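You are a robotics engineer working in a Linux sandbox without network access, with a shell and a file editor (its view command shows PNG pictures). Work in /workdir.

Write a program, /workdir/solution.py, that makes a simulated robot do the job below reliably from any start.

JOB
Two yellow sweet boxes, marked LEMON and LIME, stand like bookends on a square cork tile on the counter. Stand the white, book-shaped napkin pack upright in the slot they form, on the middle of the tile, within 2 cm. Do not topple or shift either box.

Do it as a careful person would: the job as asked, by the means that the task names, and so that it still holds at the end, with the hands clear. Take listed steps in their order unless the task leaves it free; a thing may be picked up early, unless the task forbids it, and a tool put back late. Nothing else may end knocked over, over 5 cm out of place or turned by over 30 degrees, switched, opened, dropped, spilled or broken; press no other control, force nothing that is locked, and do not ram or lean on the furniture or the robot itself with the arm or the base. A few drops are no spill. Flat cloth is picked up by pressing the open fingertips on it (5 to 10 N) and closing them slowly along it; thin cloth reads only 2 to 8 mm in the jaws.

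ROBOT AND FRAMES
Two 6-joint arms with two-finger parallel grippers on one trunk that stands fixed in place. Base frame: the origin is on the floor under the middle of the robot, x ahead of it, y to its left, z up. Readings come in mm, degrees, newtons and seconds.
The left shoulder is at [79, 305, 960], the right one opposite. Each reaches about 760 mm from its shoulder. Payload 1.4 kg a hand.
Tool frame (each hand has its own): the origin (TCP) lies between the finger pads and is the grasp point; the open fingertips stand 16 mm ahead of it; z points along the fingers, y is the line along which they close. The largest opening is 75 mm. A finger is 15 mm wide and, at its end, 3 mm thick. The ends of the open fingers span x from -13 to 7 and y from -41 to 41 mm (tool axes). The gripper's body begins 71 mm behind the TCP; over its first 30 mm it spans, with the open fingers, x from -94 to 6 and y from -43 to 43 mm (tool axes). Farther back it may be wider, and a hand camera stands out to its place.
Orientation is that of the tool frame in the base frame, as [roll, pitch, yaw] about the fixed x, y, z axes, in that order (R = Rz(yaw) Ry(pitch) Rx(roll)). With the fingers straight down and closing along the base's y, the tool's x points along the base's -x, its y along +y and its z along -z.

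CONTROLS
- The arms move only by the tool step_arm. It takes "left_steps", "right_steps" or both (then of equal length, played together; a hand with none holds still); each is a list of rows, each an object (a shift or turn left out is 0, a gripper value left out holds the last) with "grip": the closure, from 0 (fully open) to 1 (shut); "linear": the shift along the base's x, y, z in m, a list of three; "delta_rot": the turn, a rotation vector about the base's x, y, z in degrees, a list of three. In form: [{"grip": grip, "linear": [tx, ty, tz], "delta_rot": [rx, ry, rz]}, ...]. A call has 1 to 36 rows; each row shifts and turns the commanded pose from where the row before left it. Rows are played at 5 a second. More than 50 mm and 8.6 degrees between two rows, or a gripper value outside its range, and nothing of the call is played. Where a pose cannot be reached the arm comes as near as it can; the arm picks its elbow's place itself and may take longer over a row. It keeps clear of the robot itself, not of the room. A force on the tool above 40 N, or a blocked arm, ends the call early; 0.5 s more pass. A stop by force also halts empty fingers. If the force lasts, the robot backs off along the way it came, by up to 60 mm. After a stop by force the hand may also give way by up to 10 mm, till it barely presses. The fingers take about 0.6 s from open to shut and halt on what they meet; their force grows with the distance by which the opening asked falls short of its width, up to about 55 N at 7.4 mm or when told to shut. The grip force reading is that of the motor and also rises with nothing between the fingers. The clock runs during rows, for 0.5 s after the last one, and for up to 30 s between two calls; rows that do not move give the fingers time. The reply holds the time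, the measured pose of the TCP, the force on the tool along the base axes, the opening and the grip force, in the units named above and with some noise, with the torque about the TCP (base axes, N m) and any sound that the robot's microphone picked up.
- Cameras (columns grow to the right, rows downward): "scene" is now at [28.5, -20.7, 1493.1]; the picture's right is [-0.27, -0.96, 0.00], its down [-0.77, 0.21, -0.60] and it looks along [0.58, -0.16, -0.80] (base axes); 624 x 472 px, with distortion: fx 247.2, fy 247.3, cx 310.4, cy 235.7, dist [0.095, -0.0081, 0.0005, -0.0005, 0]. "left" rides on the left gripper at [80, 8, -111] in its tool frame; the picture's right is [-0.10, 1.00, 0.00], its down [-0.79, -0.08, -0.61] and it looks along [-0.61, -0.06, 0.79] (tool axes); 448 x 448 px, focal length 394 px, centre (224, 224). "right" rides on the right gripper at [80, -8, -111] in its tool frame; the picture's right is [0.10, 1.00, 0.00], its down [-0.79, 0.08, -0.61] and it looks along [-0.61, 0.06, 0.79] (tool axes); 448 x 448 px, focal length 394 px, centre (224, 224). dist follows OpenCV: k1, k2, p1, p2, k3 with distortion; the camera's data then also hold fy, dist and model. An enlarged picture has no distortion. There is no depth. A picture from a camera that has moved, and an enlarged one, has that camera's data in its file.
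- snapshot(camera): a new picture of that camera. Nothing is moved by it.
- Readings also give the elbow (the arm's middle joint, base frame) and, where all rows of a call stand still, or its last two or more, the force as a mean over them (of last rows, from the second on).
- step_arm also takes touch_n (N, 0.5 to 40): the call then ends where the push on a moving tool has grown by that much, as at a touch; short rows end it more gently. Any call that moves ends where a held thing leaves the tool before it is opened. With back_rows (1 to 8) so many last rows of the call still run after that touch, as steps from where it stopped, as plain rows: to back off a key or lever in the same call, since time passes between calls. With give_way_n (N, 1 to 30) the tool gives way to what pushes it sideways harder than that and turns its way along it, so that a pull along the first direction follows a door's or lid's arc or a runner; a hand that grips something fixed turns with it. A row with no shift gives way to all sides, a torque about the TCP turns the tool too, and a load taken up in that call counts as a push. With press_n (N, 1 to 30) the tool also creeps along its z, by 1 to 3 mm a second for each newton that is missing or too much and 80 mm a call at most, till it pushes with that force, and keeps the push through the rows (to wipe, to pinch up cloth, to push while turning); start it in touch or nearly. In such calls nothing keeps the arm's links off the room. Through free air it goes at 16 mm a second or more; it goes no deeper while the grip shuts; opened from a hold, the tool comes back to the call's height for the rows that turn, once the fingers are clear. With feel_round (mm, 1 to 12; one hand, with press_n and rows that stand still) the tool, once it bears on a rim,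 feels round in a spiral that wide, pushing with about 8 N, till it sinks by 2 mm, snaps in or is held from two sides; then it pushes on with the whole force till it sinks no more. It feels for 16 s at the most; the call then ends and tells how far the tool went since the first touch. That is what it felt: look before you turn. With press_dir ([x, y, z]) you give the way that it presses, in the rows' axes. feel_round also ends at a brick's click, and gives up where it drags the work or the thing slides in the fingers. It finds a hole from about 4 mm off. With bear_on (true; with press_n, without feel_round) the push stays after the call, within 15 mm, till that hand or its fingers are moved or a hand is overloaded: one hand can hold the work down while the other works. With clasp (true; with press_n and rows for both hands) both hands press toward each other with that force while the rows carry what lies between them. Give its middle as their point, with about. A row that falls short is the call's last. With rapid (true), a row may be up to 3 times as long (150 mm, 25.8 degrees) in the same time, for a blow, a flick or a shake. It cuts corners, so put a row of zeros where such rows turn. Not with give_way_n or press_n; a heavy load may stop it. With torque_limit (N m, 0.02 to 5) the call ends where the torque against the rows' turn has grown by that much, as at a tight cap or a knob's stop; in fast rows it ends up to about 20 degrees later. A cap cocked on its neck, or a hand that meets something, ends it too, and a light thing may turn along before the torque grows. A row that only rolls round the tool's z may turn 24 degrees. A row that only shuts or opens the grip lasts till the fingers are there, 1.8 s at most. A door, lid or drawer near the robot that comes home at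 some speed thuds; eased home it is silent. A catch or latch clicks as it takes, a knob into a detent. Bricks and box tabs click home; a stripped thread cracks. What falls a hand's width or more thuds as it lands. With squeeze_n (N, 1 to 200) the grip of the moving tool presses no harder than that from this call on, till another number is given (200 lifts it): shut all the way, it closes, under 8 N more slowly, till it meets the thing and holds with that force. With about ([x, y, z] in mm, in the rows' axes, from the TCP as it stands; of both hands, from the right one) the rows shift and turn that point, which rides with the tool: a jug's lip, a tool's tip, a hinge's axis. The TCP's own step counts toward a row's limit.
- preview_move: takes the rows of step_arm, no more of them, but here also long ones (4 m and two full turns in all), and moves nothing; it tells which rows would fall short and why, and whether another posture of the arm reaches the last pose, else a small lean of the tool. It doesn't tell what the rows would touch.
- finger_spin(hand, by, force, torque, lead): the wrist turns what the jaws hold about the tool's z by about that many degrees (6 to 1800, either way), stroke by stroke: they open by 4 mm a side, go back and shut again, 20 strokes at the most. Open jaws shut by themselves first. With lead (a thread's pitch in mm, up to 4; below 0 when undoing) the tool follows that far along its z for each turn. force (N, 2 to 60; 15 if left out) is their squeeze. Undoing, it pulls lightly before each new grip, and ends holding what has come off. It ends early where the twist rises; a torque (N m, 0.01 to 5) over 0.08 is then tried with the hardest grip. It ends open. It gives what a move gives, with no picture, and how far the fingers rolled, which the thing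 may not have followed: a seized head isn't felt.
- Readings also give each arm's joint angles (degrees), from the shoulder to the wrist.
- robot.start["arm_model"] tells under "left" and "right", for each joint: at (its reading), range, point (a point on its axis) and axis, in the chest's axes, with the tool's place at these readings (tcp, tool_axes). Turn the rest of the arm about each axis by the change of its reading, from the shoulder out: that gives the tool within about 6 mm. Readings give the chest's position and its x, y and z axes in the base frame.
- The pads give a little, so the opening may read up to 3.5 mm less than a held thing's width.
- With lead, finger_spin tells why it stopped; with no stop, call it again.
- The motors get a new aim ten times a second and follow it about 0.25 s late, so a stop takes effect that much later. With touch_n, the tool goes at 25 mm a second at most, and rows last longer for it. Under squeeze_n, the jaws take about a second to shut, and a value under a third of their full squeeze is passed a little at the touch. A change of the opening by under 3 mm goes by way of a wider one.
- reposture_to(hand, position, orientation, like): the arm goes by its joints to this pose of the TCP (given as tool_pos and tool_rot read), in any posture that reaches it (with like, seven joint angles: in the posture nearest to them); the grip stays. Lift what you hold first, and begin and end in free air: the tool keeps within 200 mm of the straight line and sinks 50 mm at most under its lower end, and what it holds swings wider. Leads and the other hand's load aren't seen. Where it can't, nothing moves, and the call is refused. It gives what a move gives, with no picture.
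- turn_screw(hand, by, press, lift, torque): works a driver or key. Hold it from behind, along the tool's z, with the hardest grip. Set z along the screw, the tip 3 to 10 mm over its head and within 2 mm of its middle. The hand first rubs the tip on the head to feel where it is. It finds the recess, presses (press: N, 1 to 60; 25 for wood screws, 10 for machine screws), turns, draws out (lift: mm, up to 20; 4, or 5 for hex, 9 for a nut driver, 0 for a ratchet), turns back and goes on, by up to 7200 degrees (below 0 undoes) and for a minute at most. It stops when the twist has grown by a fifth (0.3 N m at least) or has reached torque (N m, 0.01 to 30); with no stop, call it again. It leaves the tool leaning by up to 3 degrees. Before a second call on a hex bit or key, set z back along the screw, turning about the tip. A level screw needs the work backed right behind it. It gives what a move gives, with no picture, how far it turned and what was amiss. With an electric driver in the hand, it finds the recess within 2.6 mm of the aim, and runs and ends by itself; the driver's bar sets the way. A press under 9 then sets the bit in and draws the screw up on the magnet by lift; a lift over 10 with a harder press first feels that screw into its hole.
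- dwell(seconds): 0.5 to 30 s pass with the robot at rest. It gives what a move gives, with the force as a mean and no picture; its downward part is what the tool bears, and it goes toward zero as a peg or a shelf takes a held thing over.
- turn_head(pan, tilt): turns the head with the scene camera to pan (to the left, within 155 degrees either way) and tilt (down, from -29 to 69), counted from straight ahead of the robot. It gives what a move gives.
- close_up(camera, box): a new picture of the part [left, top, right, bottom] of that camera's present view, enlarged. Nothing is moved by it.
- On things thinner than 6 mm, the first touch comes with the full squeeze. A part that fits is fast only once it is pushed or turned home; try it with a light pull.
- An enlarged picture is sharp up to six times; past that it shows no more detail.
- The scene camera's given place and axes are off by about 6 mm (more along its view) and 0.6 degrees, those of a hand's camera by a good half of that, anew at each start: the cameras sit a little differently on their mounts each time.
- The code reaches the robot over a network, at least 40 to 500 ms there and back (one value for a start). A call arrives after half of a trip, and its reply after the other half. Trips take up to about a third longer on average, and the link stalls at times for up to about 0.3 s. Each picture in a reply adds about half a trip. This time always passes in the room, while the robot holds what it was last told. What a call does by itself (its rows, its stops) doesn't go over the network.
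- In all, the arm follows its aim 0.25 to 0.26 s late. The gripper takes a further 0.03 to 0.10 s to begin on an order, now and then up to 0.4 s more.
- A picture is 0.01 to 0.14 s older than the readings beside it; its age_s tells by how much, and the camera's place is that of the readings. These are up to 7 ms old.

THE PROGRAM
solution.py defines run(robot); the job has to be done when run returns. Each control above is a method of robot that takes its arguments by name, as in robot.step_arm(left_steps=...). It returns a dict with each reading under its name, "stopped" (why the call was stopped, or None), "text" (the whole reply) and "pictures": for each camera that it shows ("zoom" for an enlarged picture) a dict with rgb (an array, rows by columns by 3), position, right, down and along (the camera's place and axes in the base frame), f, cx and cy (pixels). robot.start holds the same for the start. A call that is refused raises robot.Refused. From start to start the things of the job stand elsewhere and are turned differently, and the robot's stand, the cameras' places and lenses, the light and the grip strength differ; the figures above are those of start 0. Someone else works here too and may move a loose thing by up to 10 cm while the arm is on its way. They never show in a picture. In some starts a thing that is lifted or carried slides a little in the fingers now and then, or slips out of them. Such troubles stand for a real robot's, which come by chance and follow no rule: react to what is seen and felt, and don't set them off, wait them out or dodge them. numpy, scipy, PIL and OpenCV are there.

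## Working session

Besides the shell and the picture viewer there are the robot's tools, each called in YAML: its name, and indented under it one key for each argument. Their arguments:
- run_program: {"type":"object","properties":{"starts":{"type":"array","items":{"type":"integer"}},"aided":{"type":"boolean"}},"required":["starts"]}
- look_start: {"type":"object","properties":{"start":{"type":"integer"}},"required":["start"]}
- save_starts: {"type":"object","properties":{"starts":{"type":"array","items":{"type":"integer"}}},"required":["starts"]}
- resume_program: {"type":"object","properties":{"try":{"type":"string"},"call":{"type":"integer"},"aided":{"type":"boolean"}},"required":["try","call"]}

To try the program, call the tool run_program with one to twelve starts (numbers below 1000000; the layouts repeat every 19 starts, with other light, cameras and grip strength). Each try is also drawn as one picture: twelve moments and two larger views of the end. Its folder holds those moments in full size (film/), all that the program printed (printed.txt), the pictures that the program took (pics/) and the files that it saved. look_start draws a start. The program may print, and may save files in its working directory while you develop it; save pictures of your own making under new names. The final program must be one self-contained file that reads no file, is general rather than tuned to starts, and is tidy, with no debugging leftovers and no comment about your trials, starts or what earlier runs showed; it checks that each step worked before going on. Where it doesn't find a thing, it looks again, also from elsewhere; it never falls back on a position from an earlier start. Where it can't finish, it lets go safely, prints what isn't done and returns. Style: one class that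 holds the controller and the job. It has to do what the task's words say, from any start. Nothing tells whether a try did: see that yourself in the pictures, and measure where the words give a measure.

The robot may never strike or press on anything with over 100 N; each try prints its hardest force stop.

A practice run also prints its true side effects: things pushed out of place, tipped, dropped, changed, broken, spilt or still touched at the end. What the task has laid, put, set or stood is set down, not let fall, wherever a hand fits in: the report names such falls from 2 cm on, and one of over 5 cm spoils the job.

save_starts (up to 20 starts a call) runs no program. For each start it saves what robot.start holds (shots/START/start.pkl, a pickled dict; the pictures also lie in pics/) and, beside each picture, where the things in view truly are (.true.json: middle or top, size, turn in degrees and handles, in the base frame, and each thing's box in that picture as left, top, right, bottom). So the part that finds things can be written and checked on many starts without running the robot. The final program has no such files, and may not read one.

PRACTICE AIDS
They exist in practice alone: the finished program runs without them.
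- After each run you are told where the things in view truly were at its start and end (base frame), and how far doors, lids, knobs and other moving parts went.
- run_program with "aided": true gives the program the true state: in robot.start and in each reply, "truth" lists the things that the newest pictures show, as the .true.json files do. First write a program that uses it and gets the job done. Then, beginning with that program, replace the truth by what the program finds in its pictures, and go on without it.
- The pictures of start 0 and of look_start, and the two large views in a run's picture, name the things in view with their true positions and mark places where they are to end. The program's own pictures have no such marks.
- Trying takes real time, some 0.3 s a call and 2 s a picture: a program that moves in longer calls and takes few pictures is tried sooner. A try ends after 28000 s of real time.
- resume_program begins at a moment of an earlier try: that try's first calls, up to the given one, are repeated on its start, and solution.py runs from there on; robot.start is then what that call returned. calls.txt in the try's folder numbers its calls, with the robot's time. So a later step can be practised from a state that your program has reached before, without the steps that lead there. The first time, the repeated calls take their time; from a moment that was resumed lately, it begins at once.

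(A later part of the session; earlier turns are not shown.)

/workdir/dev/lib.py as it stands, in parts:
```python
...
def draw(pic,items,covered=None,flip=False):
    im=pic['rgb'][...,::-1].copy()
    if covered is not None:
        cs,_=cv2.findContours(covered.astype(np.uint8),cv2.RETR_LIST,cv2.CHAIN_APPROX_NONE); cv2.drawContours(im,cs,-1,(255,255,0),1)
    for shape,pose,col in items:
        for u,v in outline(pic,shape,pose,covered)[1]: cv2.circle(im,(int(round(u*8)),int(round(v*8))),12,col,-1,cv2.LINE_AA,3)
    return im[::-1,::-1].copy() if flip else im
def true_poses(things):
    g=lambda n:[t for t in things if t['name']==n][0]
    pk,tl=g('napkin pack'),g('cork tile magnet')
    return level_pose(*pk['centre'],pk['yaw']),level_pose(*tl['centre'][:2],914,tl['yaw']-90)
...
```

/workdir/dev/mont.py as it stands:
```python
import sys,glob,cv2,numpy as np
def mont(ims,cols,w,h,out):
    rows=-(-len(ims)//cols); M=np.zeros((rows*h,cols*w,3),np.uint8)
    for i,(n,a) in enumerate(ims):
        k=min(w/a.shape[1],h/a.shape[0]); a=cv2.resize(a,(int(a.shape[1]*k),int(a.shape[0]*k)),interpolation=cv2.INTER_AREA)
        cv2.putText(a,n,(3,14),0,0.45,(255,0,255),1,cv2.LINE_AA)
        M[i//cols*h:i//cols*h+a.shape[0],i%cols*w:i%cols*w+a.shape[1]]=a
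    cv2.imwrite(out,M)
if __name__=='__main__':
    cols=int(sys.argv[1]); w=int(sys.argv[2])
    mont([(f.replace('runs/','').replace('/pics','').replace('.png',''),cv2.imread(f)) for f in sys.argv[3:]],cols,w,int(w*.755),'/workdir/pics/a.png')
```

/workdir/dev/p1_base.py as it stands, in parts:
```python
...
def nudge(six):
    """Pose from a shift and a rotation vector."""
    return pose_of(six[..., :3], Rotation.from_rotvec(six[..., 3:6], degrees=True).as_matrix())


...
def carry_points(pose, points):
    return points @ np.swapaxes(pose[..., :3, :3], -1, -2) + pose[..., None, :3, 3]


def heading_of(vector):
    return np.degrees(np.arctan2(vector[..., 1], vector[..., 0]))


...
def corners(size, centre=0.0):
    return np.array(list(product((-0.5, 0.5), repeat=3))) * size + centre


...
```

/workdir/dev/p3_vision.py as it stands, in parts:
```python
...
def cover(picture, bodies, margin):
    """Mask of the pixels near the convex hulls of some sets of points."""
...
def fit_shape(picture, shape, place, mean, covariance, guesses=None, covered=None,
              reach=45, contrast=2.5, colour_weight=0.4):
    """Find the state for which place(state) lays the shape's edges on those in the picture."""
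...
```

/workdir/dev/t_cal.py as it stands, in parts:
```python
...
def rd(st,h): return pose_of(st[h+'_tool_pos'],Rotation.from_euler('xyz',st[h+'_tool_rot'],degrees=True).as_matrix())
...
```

```bash
cd /workdir && cat dev/p3_vision.py dev/lib.py
```

```text
# ------------------------------------------------------------------ vision

Shape = namedtuple("Shape", "blocks points tangents faces radii inside colour")
Fit = namedtuple("Fit", "quality pose state covariance")
EDGE_BINS = 12


def make_shape(blocks, inside, colour, step):
    """Sample the edges of blocks given as (centre, size, rounding)."""
    rows = []
    for centre, size, radius in blocks:
        half = size / 2 - radius
        for k, a, b in product(range(3), (-1, 1), (-1, 1)):
            along, first, second = np.roll(np.eye(3), -k, axis=0) * [[1], [a], [b]]
            count = int(2 * half[k] / step)
            for t in (np.arange(count) + 0.5) / max(count, 1) * 2 - 1:
                rows.append((centre + half * (t * along + first + second), along, (first, second), radius))
    return Shape(blocks, *map(np.array, zip(*rows)), inside, colour)


def ramp(value, low, high):
    return np.clip((value - low) / (high - low), 0.0, 1.0)


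def whiteness(rgb):
    return ramp(rgb.min(-1) / (rgb.max(-1) + 1), 0.3, 0.7) * ramp(rgb.max(-1), 60, 100)


def yellowness(rgb):
    red, green, blue = np.moveaxis(rgb + 1, -1, 0)
    return ramp(green / red, 0.72, 0.88) * ramp(blue / green, 0.85, 0.65) * ramp(green, 60, 100)


def greenness(rgb):
    red, green, blue = np.moveaxis(rgb + 1, -1, 0)
    return ramp(green / np.maximum(red, blue), 1.0, 1.15)


PACK = make_shape([(np.zeros(3), PACK_SIZE, PACK_ROUNDING)],
                  lattice(PACK_SIZE - 18, (3, 2, 5)), whiteness, 5.0)
SLOT = make_shape([(LEMON_AT, BOX_SIZE, 0.0), (LIME_AT, BOX_SIZE, 0.0), (UP * TILE_SIZE / 2, TILE_SIZE, 0.0)],
                  np.vstack([lattice(BOX_SIZE - 12, (6, 1, 3), at) for at in (LEMON_AT, LIME_AT)]),
                  yellowness, 7.0)


def project(picture, points):
    offset = points - picture["position"]
    depth = np.maximum(offset @ picture["along"], 5.0)
    x, y = offset @ picture["right"] / depth, offset @ picture["down"] / depth
    k1, k2, p1, p2, k3 = picture.get("dist", np.zeros(5))
    r2 = np.minimum(x * x + y * y, 4.0)
    gain = 1 + r2 * (k1 + r2 * (k2 + r2 * k3))
    x, y = (x * gain + 2 * p1 * x * y + p2 * (r2 + 2 * x * x),
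            y * gain + 2 * p2 * x * y + p1 * (r2 + 2 * y * y))
    return np.stack([picture["cx"] + picture["f"] * x,
                     picture["cy"] + picture.get("fy", picture["f"]) * y], -1) - 0.5


def look_up(image, pixels, outside=0):
    """Nearest pixel values, with a given value beyond the picture's border."""
    column, row = np.moveaxis(np.rint(pixels).astype(int), -1, 0)
    height, width = image.shape
    within = (column >= 0) & (column < width) & (row >= 0) & (row < height)
    return np.where(within, image[row.clip(0, height - 1), column.clip(0, width - 1)], outside)


def cover(picture, bodies, margin):
    """Mask of the pixels near the convex hulls of some sets of points."""
    mask = np.zeros(picture["rgb"].shape[:2], np.uint8)
    for points in bodies:
        hull = cv2.convexHull(np.rint(project(picture, points)).clip(-9999, 9999).astype(np.int32))
        cv2.fillConvexPoly(mask, hull, 1)
        cv2.polylines(mask, [hull], True, 1, 2 * margin + 1)
    return mask > 0


def hidden_by_blocks(shape, points, eye):
    hidden = np.zeros(len(points), bool)
    ray = unit(eye - points) + 1e-9
    for centre, size, radius in shape.blocks:
        half = size / 2 - radius - 0.4
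        a, b = (centre - half - points) / ray, (centre + half - points) / ray
        hidden |= np.maximum(np.minimum(a, b).max(-1), 0) < np.maximum(a, b).min(-1)
    return hidden


def outline(picture, shape, pose, covered):
    """The edge points that the camera sees: own coordinates, pixels, outward normals, rim flags."""
    eye = (inverse(pose) @ np.append(picture["position"], 1))[:3]
    sight = eye - shape.points
    facing = dot(shape.faces, sight[:, None]) > shape.radii[:, None]
    rim = facing[:, 0] != facing[:, 1]
    outward = unit(np.cross(shape.tangents, sight))
    outward *= np.where(dot(outward, shape.faces.sum(1)) < 0, -1, 1)[:, None]
    points = shape.points + shape.radii[:, None] * outward
    pixels, ahead, beside = project(picture, carry_points(pose, np.stack(
        [points, points + shape.tangents, points + outward])))
    normals = unit((ahead - pixels)[:, ::-1] * [1, -1])
    normals *= np.where(dot(normals, beside - pixels) < 0, -1, 1)[:, None]
    seen = (rim | (facing.all(1) & (shape.radii == 0))) & ~hidden_by_blocks(shape, points, eye)
    if covered is not None:
        seen &= ~look_up(covered, pixels, True)
    return points[seen], pixels[seen], normals[seen], rim[seen]


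def cue_maps(picture, shape, covered, contrast, stride):
    """Coarse maps in 0..1: one for each edge direction, then the shape's colour and its absence."""
    rgb = cv2.GaussianBlur(picture["rgb"].astype(np.float32), (0, 0), 0.3 + 0.45 * stride)
    dx, dy = (cv2.Sobel(rgb, -1, *order) / 8 for order in ((1, 0), (0, 1)))
    maps = []
    for angle in np.arange(EDGE_BINS) * np.pi / EDGE_BINS:
        c, s = float(np.cos(angle)), float(np.sin(angle))
        edge = np.linalg.norm(c * dx + s * dy, axis=-1) - 2 * np.linalg.norm(c * dy - s * dx, axis=-1)
        edge = np.maximum(edge, 0)
        maps.append(edge / (edge + contrast))
    colour = shape.colour(rgb)
    maps = np.array(maps + [colour, 1 - colour], np.float32)
    maps[:, covered] = 0.3
    return maps[:, ::stride, ::stride]


def sweep(picture, shape, poses, covered, reach, stride, contrast, colour_weight):
    """Slide each pose's outline over the picture; gives (score, pose index, pixel shift), best first."""
    n = int(reach // stride)
    maps = np.pad(cue_maps(picture, shape, covered, contrast, stride), ((0, 0), (2 * n + 1,) * 2, (2 * n + 1,) * 2),
                  constant_values=0.3)
    windows = np.lib.stride_tricks.sliding_window_view(maps, (2 * n + 1,) * 2, axis=(1, 2))

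    def response(channel, pixels):
        column, row = (np.rint(pixels / stride).astype(int) + n + 1).T
        return windows[channel, row.clip(0, windows.shape[1] - 1), column.clip(0, windows.shape[2] - 1)].mean(0)

    found = []
    for index, pose in enumerate(poses):
        _, pixels, normals, rim = (part[::2] for part in outline(picture, shape, pose, None))
        if not rim.any():
            continue
        score = response(np.rint(heading_of(normals) / 180 * EDGE_BINS).astype(int) % EDGE_BINS, pixels)
        if colour_weight:
            inside = response(EDGE_BINS, project(picture, carry_points(pose, shape.inside)))
            around = response(EDGE_BINS + 1, (pixels + 3 * stride * normals)[rim])
            score = score + colour_weight * inside * (0.5 + around)
        row, column = np.unravel_index(score.argmax(), score.shape)
        found.append((score.max(), index, stride * np.array([column - n, row - n])))
    return sorted(found, key=lambda item: -item[0])


def edge_offsets(rgb, pixels, normals, spread, contrast):
    """How far along each normal the likeliest edge lies, and how clear it is."""
    across = np.arange(-int(2 * spread) - 3, int(2 * spread) + 4)
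    along = normals[:, ::-1] * [1, -1]
    strip = (pixels[:, None, None] + across[:, None, None] * normals[:, None, None]
             + np.arange(-4, 5)[:, None] * along[:, None, None]).astype(np.float32)
    profile = cv2.remap(rgb, strip.reshape(len(pixels), -1, 2), None, cv2.INTER_LINEAR,
                        borderMode=cv2.BORDER_REPLICATE).reshape(strip.shape[:3] + (3,)).mean(2)
    slope = np.linalg.norm(profile[:, 2:] - profile[:, :-2], axis=-1) / 2
    before, here, after = slope[:, :-2], slope[:, 1:-1], slope[:, 2:]
    clear = here ** 2 / (here ** 2 + contrast ** 2) * ((here >= before) & (here > after))
    place = across[2:-2] + 0.5 * (after - before) / np.maximum(2 * here - before - after, 1e-3)
    best = np.arange(len(pixels)), (clear * here ** 0.25 * np.exp(-0.5 * (across[2:-2] / spread) ** 2)).argmax(1)
    return place[best].clip(across[0], across[-1]), clear[best]


def settle(picture, rgb, shape, place, mean, covariance, state, slide, covered, contrast):
    """Draw the outline onto the picture's edges, beginning with a slide by some pixels."""
    prior = information = inverse(covariance)
    quality = 0.0
    for spread in (None, None, 5.0, 4.0, 3.0, 2.5, 2.0, 1.5, 1.5):
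        poses = place(state + np.vstack([np.zeros(len(state)), 0.01 * np.eye(len(state))]))
        if spread is None:
            if slide.ndim == 1:
                slide = project(picture, carry_points(poses[0], shape.inside)) + slide
            moved = project(picture, carry_points(poses, shape.inside)).reshape(len(poses), -1)
            miss, weight = slide.ravel() - moved[0], np.full(slide.size, 0.01)
        else:
            points, pixels, normals, _ = outline(picture, shape, poses[0], covered)
            if len(points) < 10:
                return Fit(0.0, poses[0], state, covariance)
            miss, clear = edge_offsets(rgb, pixels, normals, spread, contrast)
            moved = dot(project(picture, carry_points(poses, points)), normals)
            weight = clear / (1 + (1.5 * miss / spread) ** 2) ** 2 / spread ** 2
            quality = np.sum(clear * np.exp(-0.5 * (miss / 1.5) ** 2)) / (len(points) + 3)
        slopes = (moved[1:] - moved[0]) / 0.01
        information = prior + (slopes * weight) @ slopes.T
        state = state + np.linalg.solve(information, slopes @ (weight * miss) + prior @ (mean - state))
    surprise = (state - mean) @ prior @ (state - mean)
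    return Fit(quality - 0.005 * surprise, place(state), state, inverse(information))


def fit_shape(picture, shape, place, mean, covariance, guesses=None, covered=None,
              reach=45, contrast=2.5, colour_weight=0.4):
    """Find the state for which place(state) lays the shape's edges on those in the picture."""
    if covered is None:
        covered = cover(picture, [], 0)
    if guesses is None:
        guesses = np.vstack([mean, np.random.default_rng(0).multivariate_normal(mean, covariance, 150)])
    rgb = cv2.GaussianBlur(picture["rgb"].astype(np.float32), (0, 0), 0.8)
    found = sweep(picture, shape, place(guesses), covered, reach, 3, contrast, colour_weight)
    starts = [(guesses[index], slide) for _, index, slide in found[:10]] + [(mean, np.zeros(2))]
    return max((settle(picture, rgb, shape, place, mean, covariance, state, slide, covered, contrast)
                for state, slide in starts), key=lambda fit: fit.quality)


def likely_places(picture, shape, rest, covered, count):
    """Where on the counter a wide picture may show the shape, resting as given: [x, y, heading]."""
    spots = np.array(list(product(np.arange(340.0, 800.0, 100.0), np.arange(-550.0, 600.0, 100.0),
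                                  np.arange(0.0, 180.0, 12.0))))
    poses = level_pose(spots[:, 0], spots[:, 1], COUNTER_Z, spots[:, 2]) @ rest
    places = []
    for _, index, slide in sweep(picture, shape, poses, covered, picture["f"] / 11, 1, 8.0, 0.5):
        here, *near = project(picture, poses[index, :3, 3] + [[0, 0, 0], [1, 0, 0], [0, 1, 0]])
        spot = spots[index] + np.append(np.linalg.lstsq((near - here).T, slide, rcond=None)[0], 0)
        if all(np.hypot(*(spot - other)[:2]) > 70 for other in places):
            places.append(spot)
        if len(places) == count:
            break
    return places


def fit_on_counter(picture, shape, rest, spot, covered=None):
    """Fit a shape that rests on the counter near a spot, turned any way.

    The state is x, y, heading, and the height and tilts that the camera's own error adds.
    """
    def place(state):
        x, y, heading, lift, roll, pitch = np.moveaxis(state, -1, 0)
        return level_pose(x, y, COUNTER_Z + lift, heading) @ turn(0, roll) @ turn(1, pitch) @ rest

    mean = np.array([*spot, 0.0, 0.0, 0.0])
    guesses = mean + np.outer(np.arange(-180.0, 180.0, 3.1), np.eye(6)[2])
    spread = np.array([60.0, 60.0, 9999.0, 8.0, 0.7, 0.7])
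    return fit_shape(picture, shape, place, mean, np.diag(spread ** 2), guesses, covered, reach=75)


def colour_share(picture, colour, points):
    return float(np.mean(look_up(colour(picture["rgb"].astype(np.float32)), project(picture, points))))
import glob,pickle,json,time,sys,os
for _f in sorted(glob.glob('/workdir/dev/p[0-9]_*.py')): exec(compile(open(_f).read(),_f,'exec'))
from mont import mont
np.set_printoptions(precision=1,suppress=True,linewidth=200)
def draw(pic,items,covered=None,flip=False):
    im=pic['rgb'][...,::-1].copy()
    if covered is not None:
        cs,_=cv2.findContours(covered.astype(np.uint8),cv2.RETR_LIST,cv2.CHAIN_APPROX_NONE); cv2.drawContours(im,cs,-1,(255,255,0),1)
    for shape,pose,col in items:
        for u,v in outline(pic,shape,pose,covered)[1]: cv2.circle(im,(int(round(u*8)),int(round(v*8))),12,col,-1,cv2.LINE_AA,3)
    return im[::-1,::-1].copy() if flip else im
def true_poses(things):
    g=lambda n:[t for t in things if t['name']==n][0]
    pk,tl=g('napkin pack'),g('cork tile magnet')
    return level_pose(*pk['centre'],pk['yaw']),level_pose(*tl['centre'][:2],914,tl['yaw']-90)
STAND=shift(z=69)
```

```bash
cd /workdir && cat dev/xbase.py solution.py dev/t_cal.py dev/t_cal2.py dev/t_edge.py
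```

```text
import numpy as np, pickle, os, sys
sys.path.insert(0,'/workdir/dev')
from kin import *
from scipy.spatial.transform import Slerp
np.set_printoptions(precision=1,suppress=True,linewidth=200)
class X:
    def __init__(s,robot):
        s.r=robot; s.last=robot.start; s.log=[]; s.cmd={h:s.pose(h) for h in('left','right')}
        s.scene=robot.start['pictures']['scene']; s.truth={}
        s.note(robot.start,'start')
    def note(s,r,tag):
        for t in r.get('truth',[]): s.truth[t['name']]=t
        if 'left_tool_pos' in r: s.last=r
        s.log.append((tag,r,{k:v for k,v in s.last.items() if k.startswith(('left','right'))}))
        return r
    def pose(s,h): return np.array(s.last[h+'_tool_pos']),Rot.from_euler('xyz',s.last[h+'_tool_rot'],degrees=True).as_matrix()
    def go(s,h,p,R,step=30,tag='go',**kw):
        p0,R0=s.cmd[h]; p=np.array(p,float); rv=Rot.from_matrix(R@R0.T).as_rotvec(degrees=True)
        n=int(max(1,np.ceil(np.linalg.norm(p-p0)/step),np.ceil(np.linalg.norm(rv)/6)))
        rows=[{'linear':list((p-p0)/n/1000),'delta_rot':list(rv/n)}]*n+[{'linear':[0,0,0]}]*2
        r=s.note(s.r.step_arm(**{h+'_steps':rows},**kw),tag); s.cmd[h]=(p,R)
        p1,R1=s.pose(h)
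        print(tag,p,'err',p1-p,Rot.from_matrix(R1@R.T).as_rotvec(degrees=True),'F',r.get(h+'_mean force',r[h+'_wrist_force']),'w',r[h+'_width'],r[h+'_grip_force'],r['stopped'],list(r['pictures']),[l for l in r['text'].split('\n') if not l.startswith(('left_','right_','chest','head','time','left joints','right joints'))])
    def grip(s,h,g,**kw):
        r=s.note(s.r.step_arm(**{h+'_steps':[{'grip':g}]+[{'linear':[0,0,0]}]*2},**kw),'grip'); print('grip',r[h+'_width'],r[h+'_grip_force'],s.pose(h)[0]-s.cmd[h][0])
    def zoom(s,p,tag,half=45):
        c=s.scene; d=np.array(p)-c['position']; x=d@c['right']/(d@c['along']); y=d@c['down']/(d@c['along'])
        r=x*x+y*y; k=1+c['dist'][0]*r+c['dist'][1]*r*r
        u,v=c['cx']+c['f']*x*k, c['cy']+c['fy']*y*k
        r=s.note(s.r.close_up(camera='scene',box=[int(u-half),int(v-half),int(u+half),int(v+half)]),tag)
        t=[t for t in r['truth'] if t['name']=='napkin pack']
        print('   truth',tag,[(x['centre'],x['yaw'],x['tilt'],x['foot_top_z']) for x in t])
    def snap(s,h,tag): s.note(s.r.snapshot(camera=h),tag)
import sys
sys.path.insert(0,'/workdir/dev')
from xbase import *
import contextlib
def run(robot):
  with open('out.txt','w') as fo, contextlib.redirect_stdout(fo):
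    s=X(robot); rng=np.random.default_rng(1)
    try:
        for h,sd in(('left',1),('right',-1)):
            p,R=s.pose(h)
            s.go(h,[p[0]-20,p[1],1020],R)
            s.go(h,[250,sd*360,1050],tool_axes(sd*18,45))
        s.note(robot.turn_head(pan=-3,tilt=48),'head'); s.scene=s.note(robot.snapshot(camera='scene'),'scene')['pictures']['scene']
        tl=np.array(s.truth['cork tile magnet']['centre']); pk=np.array(s.truth['napkin pack']['centre'])
        for h,sd in(('left',1),('right',-1)):
            s.go(h,[340,sd*200,1080],tool_axes(0,55))
            C=[]
            while len(C)<12:
                p=np.array([rng.uniform(330,500),rng.uniform(-230,150),rng.uniform(1015,1110)])
                hd=np.degrees(np.arctan2(tl[1]-p[1],tl[0]-p[0]))+rng.uniform(-15,25); th=rng.uniform(30,75)
                R=tool_axes(hd,th); c=p+R@[80,0,-111]; d=tl+[0,0,40]-c
                el=np.degrees(np.arctan2(d[2],np.hypot(*d[:2])))-(th-52.4)
                if ik(sd,p,R)[1]>12 and -24<el<0: C.append((p,R))
            C.sort(key=lambda c:-sd*c[0][1])
            for p,R in C:
                s.go(h,p,R); s.snap(h,'cal')
            s.go(h,[420,0,1080],tool_axes(-sd*80,80)); s.zoom(np.array([420,sd*90,1090]),'side',70)
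            s.go(h,[340,sd*200,1080],tool_axes(0,55))
            s.go(h,[250,sd*360,1050],tool_axes(sd*18,45))
    finally:
        pickle.dump(s.log,open('log.pkl','wb'))
from lib import *
def rd(st,h): return pose_of(st[h+'_tool_pos'],Rotation.from_euler('xyz',st[h+'_tool_rot'],degrees=True).as_matrix())
def fingers(w):
    f=np.array([[7,0,16],[-7,0,16],[7,3,16],[-7,3,16],[0,0,-50],[-88,0,-50],[0,22,-50],[-88,22,-50]],float)+[0,w/2,0]
    return [f,f*[1,-1,1],corners(np.array([100,86,30]),[-44,0,-86])]
if __name__=='__main__':
  ims=[];D=[]
  for d in sorted(glob.glob('/workdir/runs/005_*')):
    L=pickle.load(open(d+'/log.pkl','rb'))
    P,S=true_poses([r for t,r,_ in L if t=='scene'][0]['truth'])
    for tag,r,st in L:
        if tag=='side' and len(ims)<4:
            h='left' if len(ims)<2 else 'right'; pic=r['pictures']['zoom']; T=rd(st,h)
            ims.append((h,draw(pic,[],cover(pic,[carry_points(T,f) for f in fingers(75)+[corners(np.array([4,4,4]),[80,8*SIDES[h],-111])]],0))))
        if tag!='cal': continue
        h,pic=list(r['pictures'].items())[0]; T=rd(st,h)
        cov=cover(pic,[carry_points(T,f) for f in fingers(75)],8)
        f=fit_shape(pic,SLOT,lambda x:T@inverse(T@nudge(x))@S,np.zeros(6),np.diag(np.array([12,12,12,5,5,5.])**2),covered=cov,reach=90)
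        D.append((d,h,T,f.state,f.covariance,f.quality))
        if len(D)%12==5 and len(ims)<6: ims.append((h,draw(pic,[(SLOT,f.pose,(255,0,0))],cov,True)))
  for x in D[:24:2]: print(x[1],arm_joints(x[1],x[2])[0],x[3],round(x[5],2))
  print(np.array([x[5] for x in D])*100//1)
  pickle.dump(D,open('cal.pkl','wb'))
  mont(ims,3,520,400,'/workdir/pics/a.png')
from lib import *
from scipy.optimize import least_squares
D=pickle.load(open('cal.pkl','rb'))
for k in range(0,len(D),12):
    G=D[k:k+12]; h=G[0][1]; C=shift(80,8*SIDES[h],-111)
    def res(x,raw=False):
        o=[]
        for _,_,T,st,cov,q in G:
            j=arm_joints(h,T)[0]
            M=shift(626,-149,0)@level_pose(*x[12:16])@shift(-626,149,0)@arm_frames(h,j+x[:6])[3]@C@nudge(x[6:12])@inverse(C)
            E=inverse(T)@M; e=np.r_[E[:3,3],Rotation.from_matrix(E[:3,:3]).as_rotvec(degrees=True)]-st
            o.append(e if raw else np.linalg.cholesky(inverse(cov+np.diag([.7,.7,.7,.2,.2,.2])**2)).T@e)
        return np.array(o) if raw else np.r_[np.ravel(o),x/np.array([1.5,1.5,1.5,3,3,4,2.5,2.5,2.5,.3,.3,.3,.5,.5,.5,.4])]
    r=least_squares(res,np.zeros(16))
    print(G[0][0][-7:],h,'dq',r.x[:6],'mount',r.x[6:12],'resid',res(r.x,True).std(0),'const',np.mean([g[3] for g in G],0),np.std([g[3] for g in G],0))
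for s in range(6):
    d=pickle.load(open(f'/workdir/shots/{s}/start.pkl','rb'))
    T=pose_of(d['left_tool_pos'],Rotation.from_euler('xyz',d['left_tool_rot'],degrees=True).as_matrix()); p=d['pictures']['left']
    print((inverse(T)@np.r_[p['position'],1])[:3],100*T[:3,:3].T@p['along'],p['f'],end=' | ')
print(arm_frames('left',arm_joints('left',T)[0])[3]-T)
ims=[]
for s in range(4):
  for h in('left','right'):
    d=pickle.load(open(f'/workdir/shots/{s}/start.pkl','rb'))
    T=pose_of(d[h+'_tool_pos'],Rotation.from_euler('xyz',d[h+'_tool_rot'],degrees=True).as_matrix()); p=d['pictures'][h]
    im=p['rgb'][...,::-1].copy()
    for u,v in project(p,carry_points(T,np.array([[7,39,16],[7,-39,16],[0,37.5,-50],[0,-37.5,-50],[-88,37.5,-50],[-88,-37.5,-50],[-15,0,-58.]]))): cv2.circle(im,(int(u),int(v)),3,(255,0,255),-1)
    ims.append((h,im))
mont(ims,4,380,380,'/workdir/pics/a.png')
from lib import *
OFF={0:0,1:-50,2:0,3:-50,4:0,5:0,6:0,7:0,8:0,9:100,10:50,11:0,12:0,13:50,14:-50,15:0,16:50,17:100,18:0}
ims=[]
for d in sorted(glob.glob('/workdir/runs/00[45]_*')):
    s=int(d.split('start')[1]); L=pickle.load(open(d+'/log.pkl','rb')); pic=[r for t,r,_ in L if t=='scene'][0]['pictures']['scene']
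    x,y=np.meshgrid(np.arange(520,200,-1.)+OFF[s%19],np.arange(200,-200,-2.),indexing='ij')
    uv=project(pic,np.stack([x,y,0*x+914],-1)).astype('f4'); im=cv2.remap(pic['rgb'],uv,None,1)
    pr=np.median(im,1); pl=np.full((len(pr),100,3),255,np.uint8)
    for c,col in enumerate([(255,0,0),(0,160,0),(0,0,255)]): cv2.polylines(pl,[np.c_[pr[:,c]/2.6,np.arange(len(pr))].astype('i4')],False,col)
    pl[180,:]=0
    ims.append((str(s),np.hstack([im,pl])[...,::-1].copy()))
mont(ims,5,300,320,'/workdir/pics/a.png')
```

```bash
cd /workdir/dev && cat mont.py && cat > /tmp/v.py <<'E'
import sys; sys.path.insert(0,'/workdir/dev')
from lib import *
ims=[]
for d in sorted(glob.glob('/workdir/runs/00[45]_*')):
    s=int(d.split('start')[1]); L=pickle.load(open(d+'/log.pkl','rb')); pic=[r for t,r,_ in L if t=='scene'][0]['pictures']['scene']
    ims.append((str(s),pic['rgb'][80:400,90:540,::-1].copy()))
mont(ims[:12],3,560,400,'/workdir/pics/a.png')
for s in range(19):
    T=json.load(open(f'/workdir/shots/{s}/pics/000_scene.true.json'))
    T=T['things'] if isinstance(T,dict) else T
    P,S=true_poses(T); print(s,P[:2,3],S[:2,3],round(float(heading_of(S[:3,0]))))
print([(t['name'],t.get('centre'),t.get('size')) for t in T])
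E
python /tmp/v.py
```

```text
import sys,glob,cv2,numpy as np
def mont(ims,cols,w,h,out):
    rows=-(-len(ims)//cols); M=np.zeros((rows*h,cols*w,3),np.uint8)
    for i,(n,a) in enumerate(ims):
        k=min(w/a.shape[1],h/a.shape[0]); a=cv2.resize(a,(int(a.shape[1]*k),int(a.shape[0]*k)),interpolation=cv2.INTER_AREA)
        cv2.putText(a,n,(3,14),0,0.45,(255,0,255),1,cv2.LINE_AA)
        M[i//cols*h:i//cols*h+a.shape[0],i%cols*w:i%cols*w+a.shape[1]]=a
    cv2.imwrite(out,M)
if __name__=='__main__':
    cols=int(sys.argv[1]); w=int(sys.argv[2])
    mont([(f.replace('runs/','').replace('/pics','').replace('.png',''),cv2.imread(f)) for f in sys.argv[3:]],cols,w,int(w*.755),'/workdir/pics/a.png')
0 [434. 139.] [ 465. -178.] -40
1 [521. 122.] [ 413. -195.] 152
2 [527. 189.] [ 451. -189.] 172
3 [506. 115.] [ 501. -273.] -117
4 [512.  26.] [ 624. -196.] 41
5 [458.   7.] [ 443. -137.] 62
6 [534. 263.] [563. -84.] 50
7 [531. 301.] [480. -93.] 28
8 [593. 106.] [653. -49.] 125
9 [517. 112.] [ 572. -164.] 51
10 [490. 294.] [616. -27.] -120
11 [442.   6.] [ 458. -237.] 161
12 [542.  82.] [ 671. -182.] 74
13 [558.  -9.] [ 557. -213.] 155
14 [460. 288.] [ 403. -108.] 20
15 [495.   8.] [ 668. -344.] -98
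16 [497. 245.] [ 553. -106.] -52
17 [607. 203.] [ 626. -149.] -173
18 [443. 123.] [ 438. -226.] 135
[('napkin pack', [443.0, 123.0, 983.0], [76.0, 48.0, 138.0]), ('cork tile magnet', [438.0, -226.0, 922.0], [158.0, 147.0, 16.0]), ('sweet box', [490.0, -186.0, 965.0], [150.0, 28.0, 80.0]), ('sweet box', [395.0, -268.0, 965.0], [150.0, 28.0, 80.0]), ('one minute key', [453.0, -498.0, 1050.0], None), ('two key', [474.0, -498.0, 1030.0], None), ('melt key', [453.0, -498.0, 1064.0], None), ('thirty second key', [474.0, -498.0, 1050.0], None), ('veg key', [453.0, -498.0, 1078.0], None), ('soften key', [474.0, -498.0, 1064.0], None), ('ten second key', [495.0, -498.0, 1050.0], None), ('pizza key', [453.0, -498.0, 1092.0], None), ('plate key', [474.0, -498.0, 1078.0], None), ('reheat key', [495.0, -498.0, 1064.0], None), ('potato key', [474.0, -498.0, 1092.0], None), ('drink key', [495.0, -498.0, 1078.0], None)]
```

View /workdir/pics/a.png

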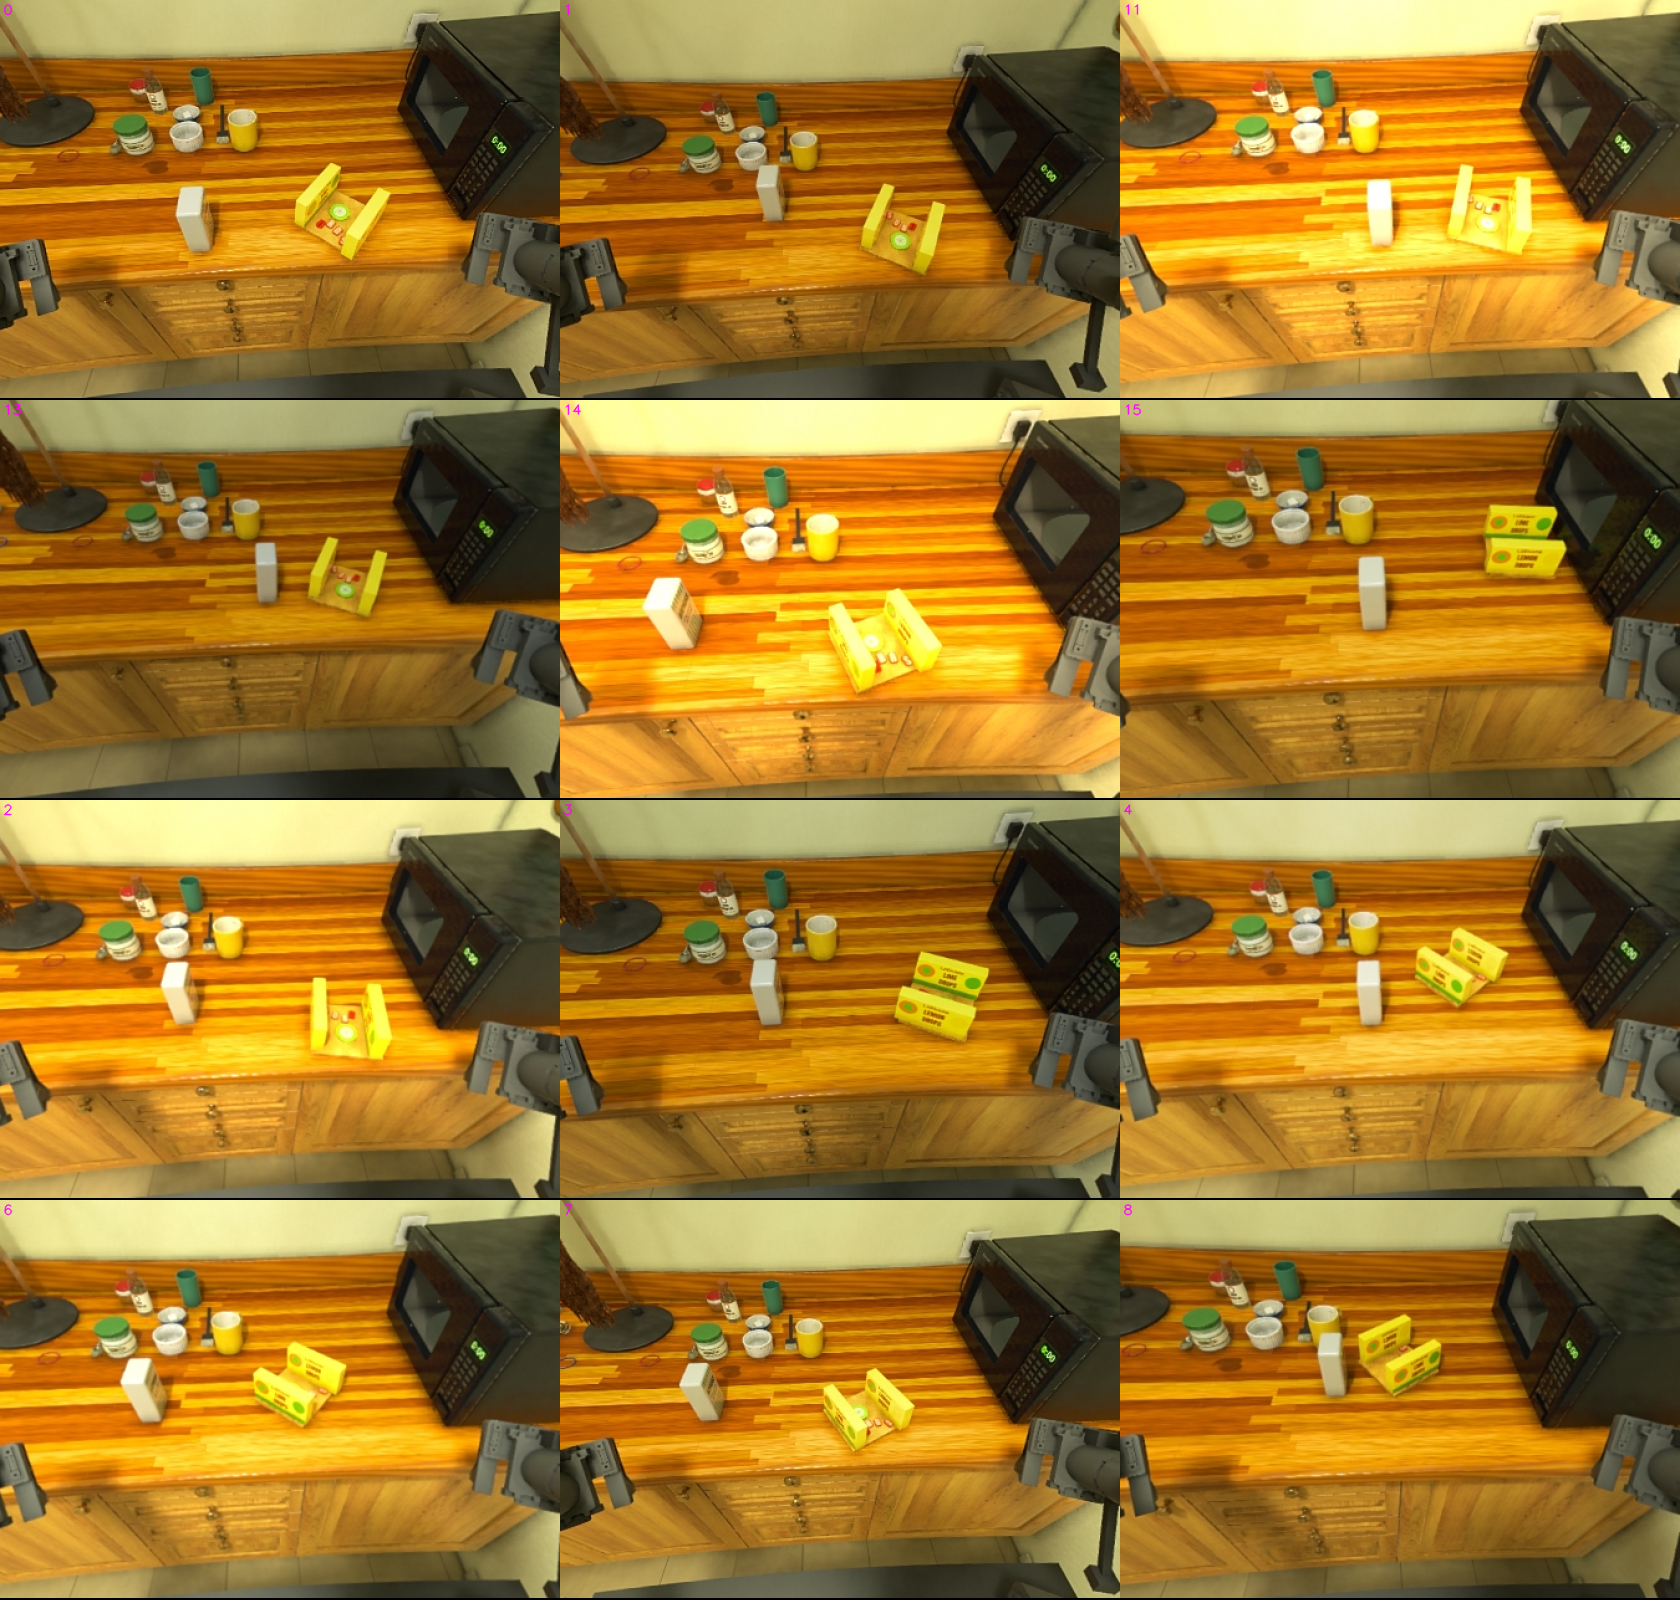

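```bash
cd /workdir/dev && cat > t_hand.py <<'E'
from lib import *
from t_cal import rd
def hand_hulls(w):
    f=np.array([[7,0,16],[-7,0,16],[7,3,16],[-7,3,16],[0,0,-50],[-88,0,-50],[0,22,-50],[-88,22,-50]],float)+[0,w/2,0]
    return [f,f*[1,-1,1],corners(np.array([84,100,44]),[-44,0,-78])]
ims=[]
tags=sys.argv[1].split(',')
for d in sorted(glob.glob('/workdir/runs/004_*')):
    L=pickle.load(open(d+'/log.pkl','rb')); s=d.split('start')[1]
    P0,S=true_poses([r for t,r,_ in L if t=='scene'][0]['truth'])
    G=None
    for tag,r,st in L:
        if not r.get('pictures') or tag not in('pre','pre2','at','shut','lift','end'): continue
        h,pic=list(r['pictures'].items())[0]
        if h=='zoom': continue
        T=rd(st,h); w=st[h+'_width']
        cov=cover(pic,[carry_points(T,f) for f in hand_hulls(w)],8)
        t=time.time()
        if tag=='pre':
            f=fit_shape(pic,PACK,lambda x:P0@nudge(x),np.zeros(6),np.diag(np.array([12,12,12,5,5,5.])**2),covered=cov,reach=90,contrast=1.5)
            P=f.pose
        elif tag in('pre2','at'):
            f=fit_shape(pic,PACK,lambda x:P@nudge(x),np.zeros(6),np.diag(np.array([6,6,6,3,3,3.])**2),covered=cov,reach=45,contrast=1.5)
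            if tag=='pre2': P=f.pose
            else: G=inverse(T)@P; G[1,3]=0
        else:
            f=fit_shape(pic,PACK,lambda x:T@G@nudge(x),np.zeros(6),np.diag(np.array([8,3,15,3,5,3.])**2),covered=cov,reach=30,contrast=1.5,colour_weight=0)
        if tag in tags:
            print(s,h,tag,f.state,np.sqrt(np.diag(f.covariance)),round(f.quality,2),round(time.time()-t,2))
            ims.append((s+tag,draw(pic,[(PACK,f.pose,(255,0,0))],cov,True)))
mont(ims,6,300,300,'/workdir/pics/a.png')
E
python t_hand.py pre,pre2
```

```text
0 left pre [-4.2  9.6  8.8  6.7  2.8  1.8] [0.9 1.5 0.5 0.3 1.6 2.9] 0.88 0.23
0 left pre2 [-3.6 -1.2  5.4 -0.3  0.4  0.5] [0.6 0.1 0.3 0.1 1.  0.3] 0.93 0.21
1 left pre [-1.2  5.6  1.5  3.2  0.1 -0.2] [1.2 1.7 0.8 0.3 1.9 3.2] 0.93 0.21
1 left pre2 [-1.6 -2.4  0.8 -0.1 -0.  -0.4] [0.8 1.1 0.7 0.2 1.2 2.1] 0.94 0.19
11 right pre [-11.9   4.5  -9.7   1.2  -0.1  -0.1] [1.4 1.9 0.8 0.3 2.4 3.5] 0.91 0.2
11 right pre2 [-0.6  0.4 -3.6 -0.2 -0.9 -0.2] [0.9 1.2 0.6 0.2 1.5 2.2] 0.93 0.19
13 right pre [-11.5   7.9 -23.3   4.2   0.8   0.4] [1.4 2.4 1.  0.3 2.3 4.5] 0.88 0.2
13 right pre2 [-0.   1.4  4.4 -0.  -2.2  0.1] [1.  1.3 0.6 0.2 1.5 2.6] 0.91 0.19
14 left pre [-4.   1.4 -1.2 -1.9  0.6 -0.9] [0.8 1.7 0.5 0.2 1.6 3.2] 0.91 0.21
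14 left pre2 [-1.7 -1.7 -3.4 -0.1 -0.8 -0.6] [0.5 1.1 0.3 0.2 1.3 2.1] 0.89 0.2
15 right pre [  8.3 -10.8  18.3  -6.5   2.5  -0.2] [0.6 1.4 0.5 0.3 1.8 2.6] 0.87 0.21
15 right pre2 [-0.8  2.3  0.7  0.2  0.7 -0.7] [0.5 0.9 0.2 0.2 1.1 1.6] 0.92 0.2
2 left pre [-9.8 -1.2 -4.7 -2.   1.2  0.7] [0.9 1.6 0.5 0.2 1.6 3. ] 0.91 0.21
2 left pre2 [-2.1 -0.7 -3.8  0.  -0.1 -0.3] [0.6 1.1 0.3 0.2 1.2 2.1] 0.92 0.2
3 left pre [-2.2 -0.7  1.2  1.7 -0.4 -0.1] [1.2 1.7 0.7 0.2 1.9 3.2] 0.93 0.21
3 left pre2 [-0.8 -0.7 -1.3 -0.  -0.1  0.4] [0.8 1.1 0.7 0.2 1.2 2.1] 0.93 0.2
4 right pre [ -2.3  -1.9 -12.3   1.1   0.4   0.5] [1.3 2.  0.8 0.3 2.1 3.8] 0.88 0.21
4 right pre2 [-1.6  1.7  2.2 -0.2 -1.3  0.2] [0.8 1.2 0.5 0.2 1.3 2.2] 0.93 0.2
6 left pre [ -8.3   3.8 -11.8   1.   -0.8  -0.1] [1.5 1.8 0.8 0.3 2.4 3.4] 0.9 0.2
6 left pre2 [-0.2 -0.6  1.4 -0.  -0.7 -0.3] [0.9 1.1 0.6 0.2 1.4 2.2] 0.94 0.19
7 left pre [-4.8 -2.4 -3.7  0.9 -0.7 -0. ] [1.2 1.7 0.7 0.3 2.1 3.2] 0.92 0.2
7 left pre2 [-0.6 -0.4  1.2 -0.1  0.3  0. ] [0.8 1.1 0.6 0.2 1.3 2.1] 0.93 0.19
8 left pre [-4.   4.1  1.5  5.7  1.8 -0.2] [1.4 1.9 0.9 0.3 2.  3.6] 0.91 0.2
8 left pre2 [-1.3 -4.5  0.5 -0.2 -0.4 -0.8] [0.9 1.2 0.6 0.2 1.3 2.3] 0.93 0.2
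```

View /workdir/pics/a.png

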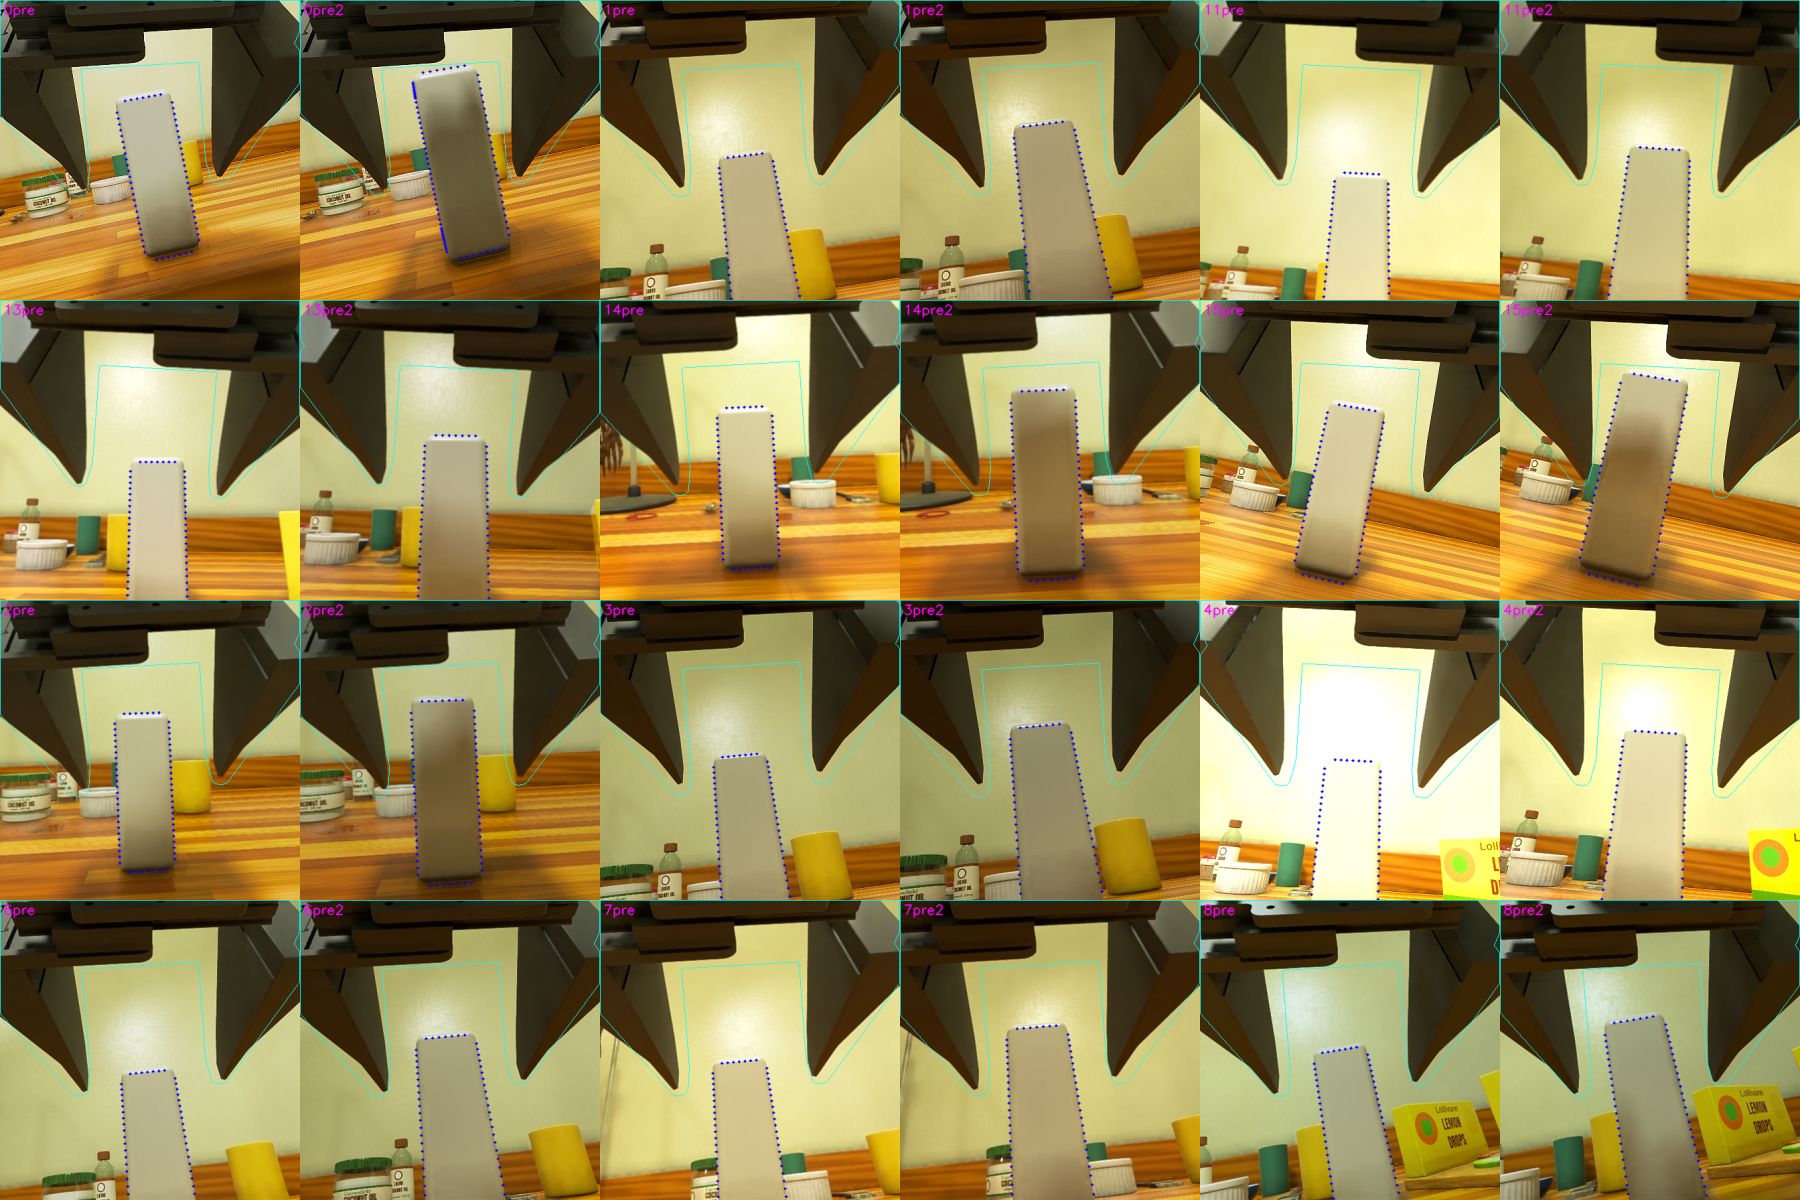

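```bash
cd /workdir/dev && python t_hand.py shut,lift
```

```text
0 left shut [-1.9  0.8 -0.8 -2.8  0.9  0.5] [ 1.4  1.5 14.7  0.6  2.1  2.7] 0.79 0.18
0 left lift [-1.8  0.8 -1.1 -3.3  0.3  0.5] [ 1.5  1.6 14.5  0.7  2.2  2.7] 0.81 0.18
1 left shut [ 0.2  1.7 -0.1 -0.1  0.5  0.8] [ 1.   1.3 15.   0.6  1.8  2.7] 0.82 0.18
1 left lift [ 0.3  1.5 -0.2 -0.3  0.1  0.8] [ 1.   1.3 15.   0.6  1.8  2.7] 0.82 0.18
11 right shut [ 0.9 -0.3  3.6  0.1 -1.  -0.3] [0.8 0.7 1.9 0.6 2.2 1.4] 0.86 0.18
11 right lift [ 1.3 -0.4  2.9  0.3  0.4 -0. ] [0.7 0.7 1.7 0.6 2.2 1.4] 0.85 0.18
13 right shut [-0.1  2.8  3.  -1.2 -1.3  1. ] [0.7 1.  0.5 0.6 2.6 1.9] 0.8 0.19
13 right lift [ 0.4  2.3  3.3 -1.4 -1.4  0.8] [0.7 1.  0.5 0.6 2.5 1.9] 0.84 0.19
14 left shut [  2.   -2.3 -11.2   0.1  -0.5  -1.6] [0.6 1.2 0.4 0.4 2.  2.4] 0.82 0.18
14 left lift [ 2.3 -2.2  0.3 -0.3  0.3 -1.1] [ 0.8  1.3 15.   0.4  1.9  2.7] 0.83 0.18
15 right shut [-16.2   6.7   7.7   1.2   4.6   3.4] [ 1.5  1.3 14.8  0.3  1.5  2.7] 0.68 0.19
15 right lift [-17.1   7.    1.6  -0.1   3.1   3.6] [ 1.4  1.3 14.9  0.4  1.7  2.7] 0.61 0.19
2 left shut [ 2.1  0.6  0.3 -0.2 -2.8  0.3] [ 1.1  1.4 14.9  0.5  1.9  2.7] 0.82 0.18
2 left lift [  5.3   1.1 -26.2   0.8  -0.3   0.5] [0.8 1.3 0.9 0.5 2.  2.6] 0.84 0.18
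3 left shut [ 0.2  0.9 -0.  -0.  -0.3  0.4] [ 1.   1.3 15.   0.5  1.6  2.7] 0.83 0.17
3 left lift [-0.3  1.  -0.1 -0.2 -0.5  0.5] [ 1.   1.3 15.   0.5  1.5  2.7] 0.85 0.18
4 right shut [ 0.7 -1.1  0.2 -0.3 -0.5 -0.5] [ 0.6  1.3 15.   0.5  1.8  2.7] 0.81 0.19
4 right lift [ 2.6 -1.8 -9.8 -1.  -0.3 -0.5] [0.5 0.8 0.8 0.5 1.8 1.6] 0.85 0.19
6 left shut [ 0.1  2.5 -1.1 -1.   1.2  1.3] [ 0.8  1.3 14.9  0.5  1.7  2.7] 0.83 0.18
6 left lift [ 0.   2.3 -1.1 -1.   1.1  1.1] [ 0.8  1.3 14.9  0.5  1.8  2.7] 0.82 0.18
7 left shut [ 0.3 -1.8  0.2 -0.2  0.  -0.9] [ 0.8  1.3 15.   0.4  1.6  2.7] 0.83 0.17
7 left lift [-0.  -2.2  0.3 -0.3 -0.2 -1.1] [ 0.8  1.3 15.   0.4  1.6  2.7] 0.83 0.17
8 left shut [-0.3 -1.1  1.5 -3.1 -1.2 -0.6] [ 0.8  1.5 14.6  0.5  1.8  2.7] 0.82 0.18
8 left lift [-0.8 -1.5  3.1 -4.6 -0.1 -0.7] [ 0.8  1.6 14.1  0.4  1.7  2.7] 0.78 0.18
```

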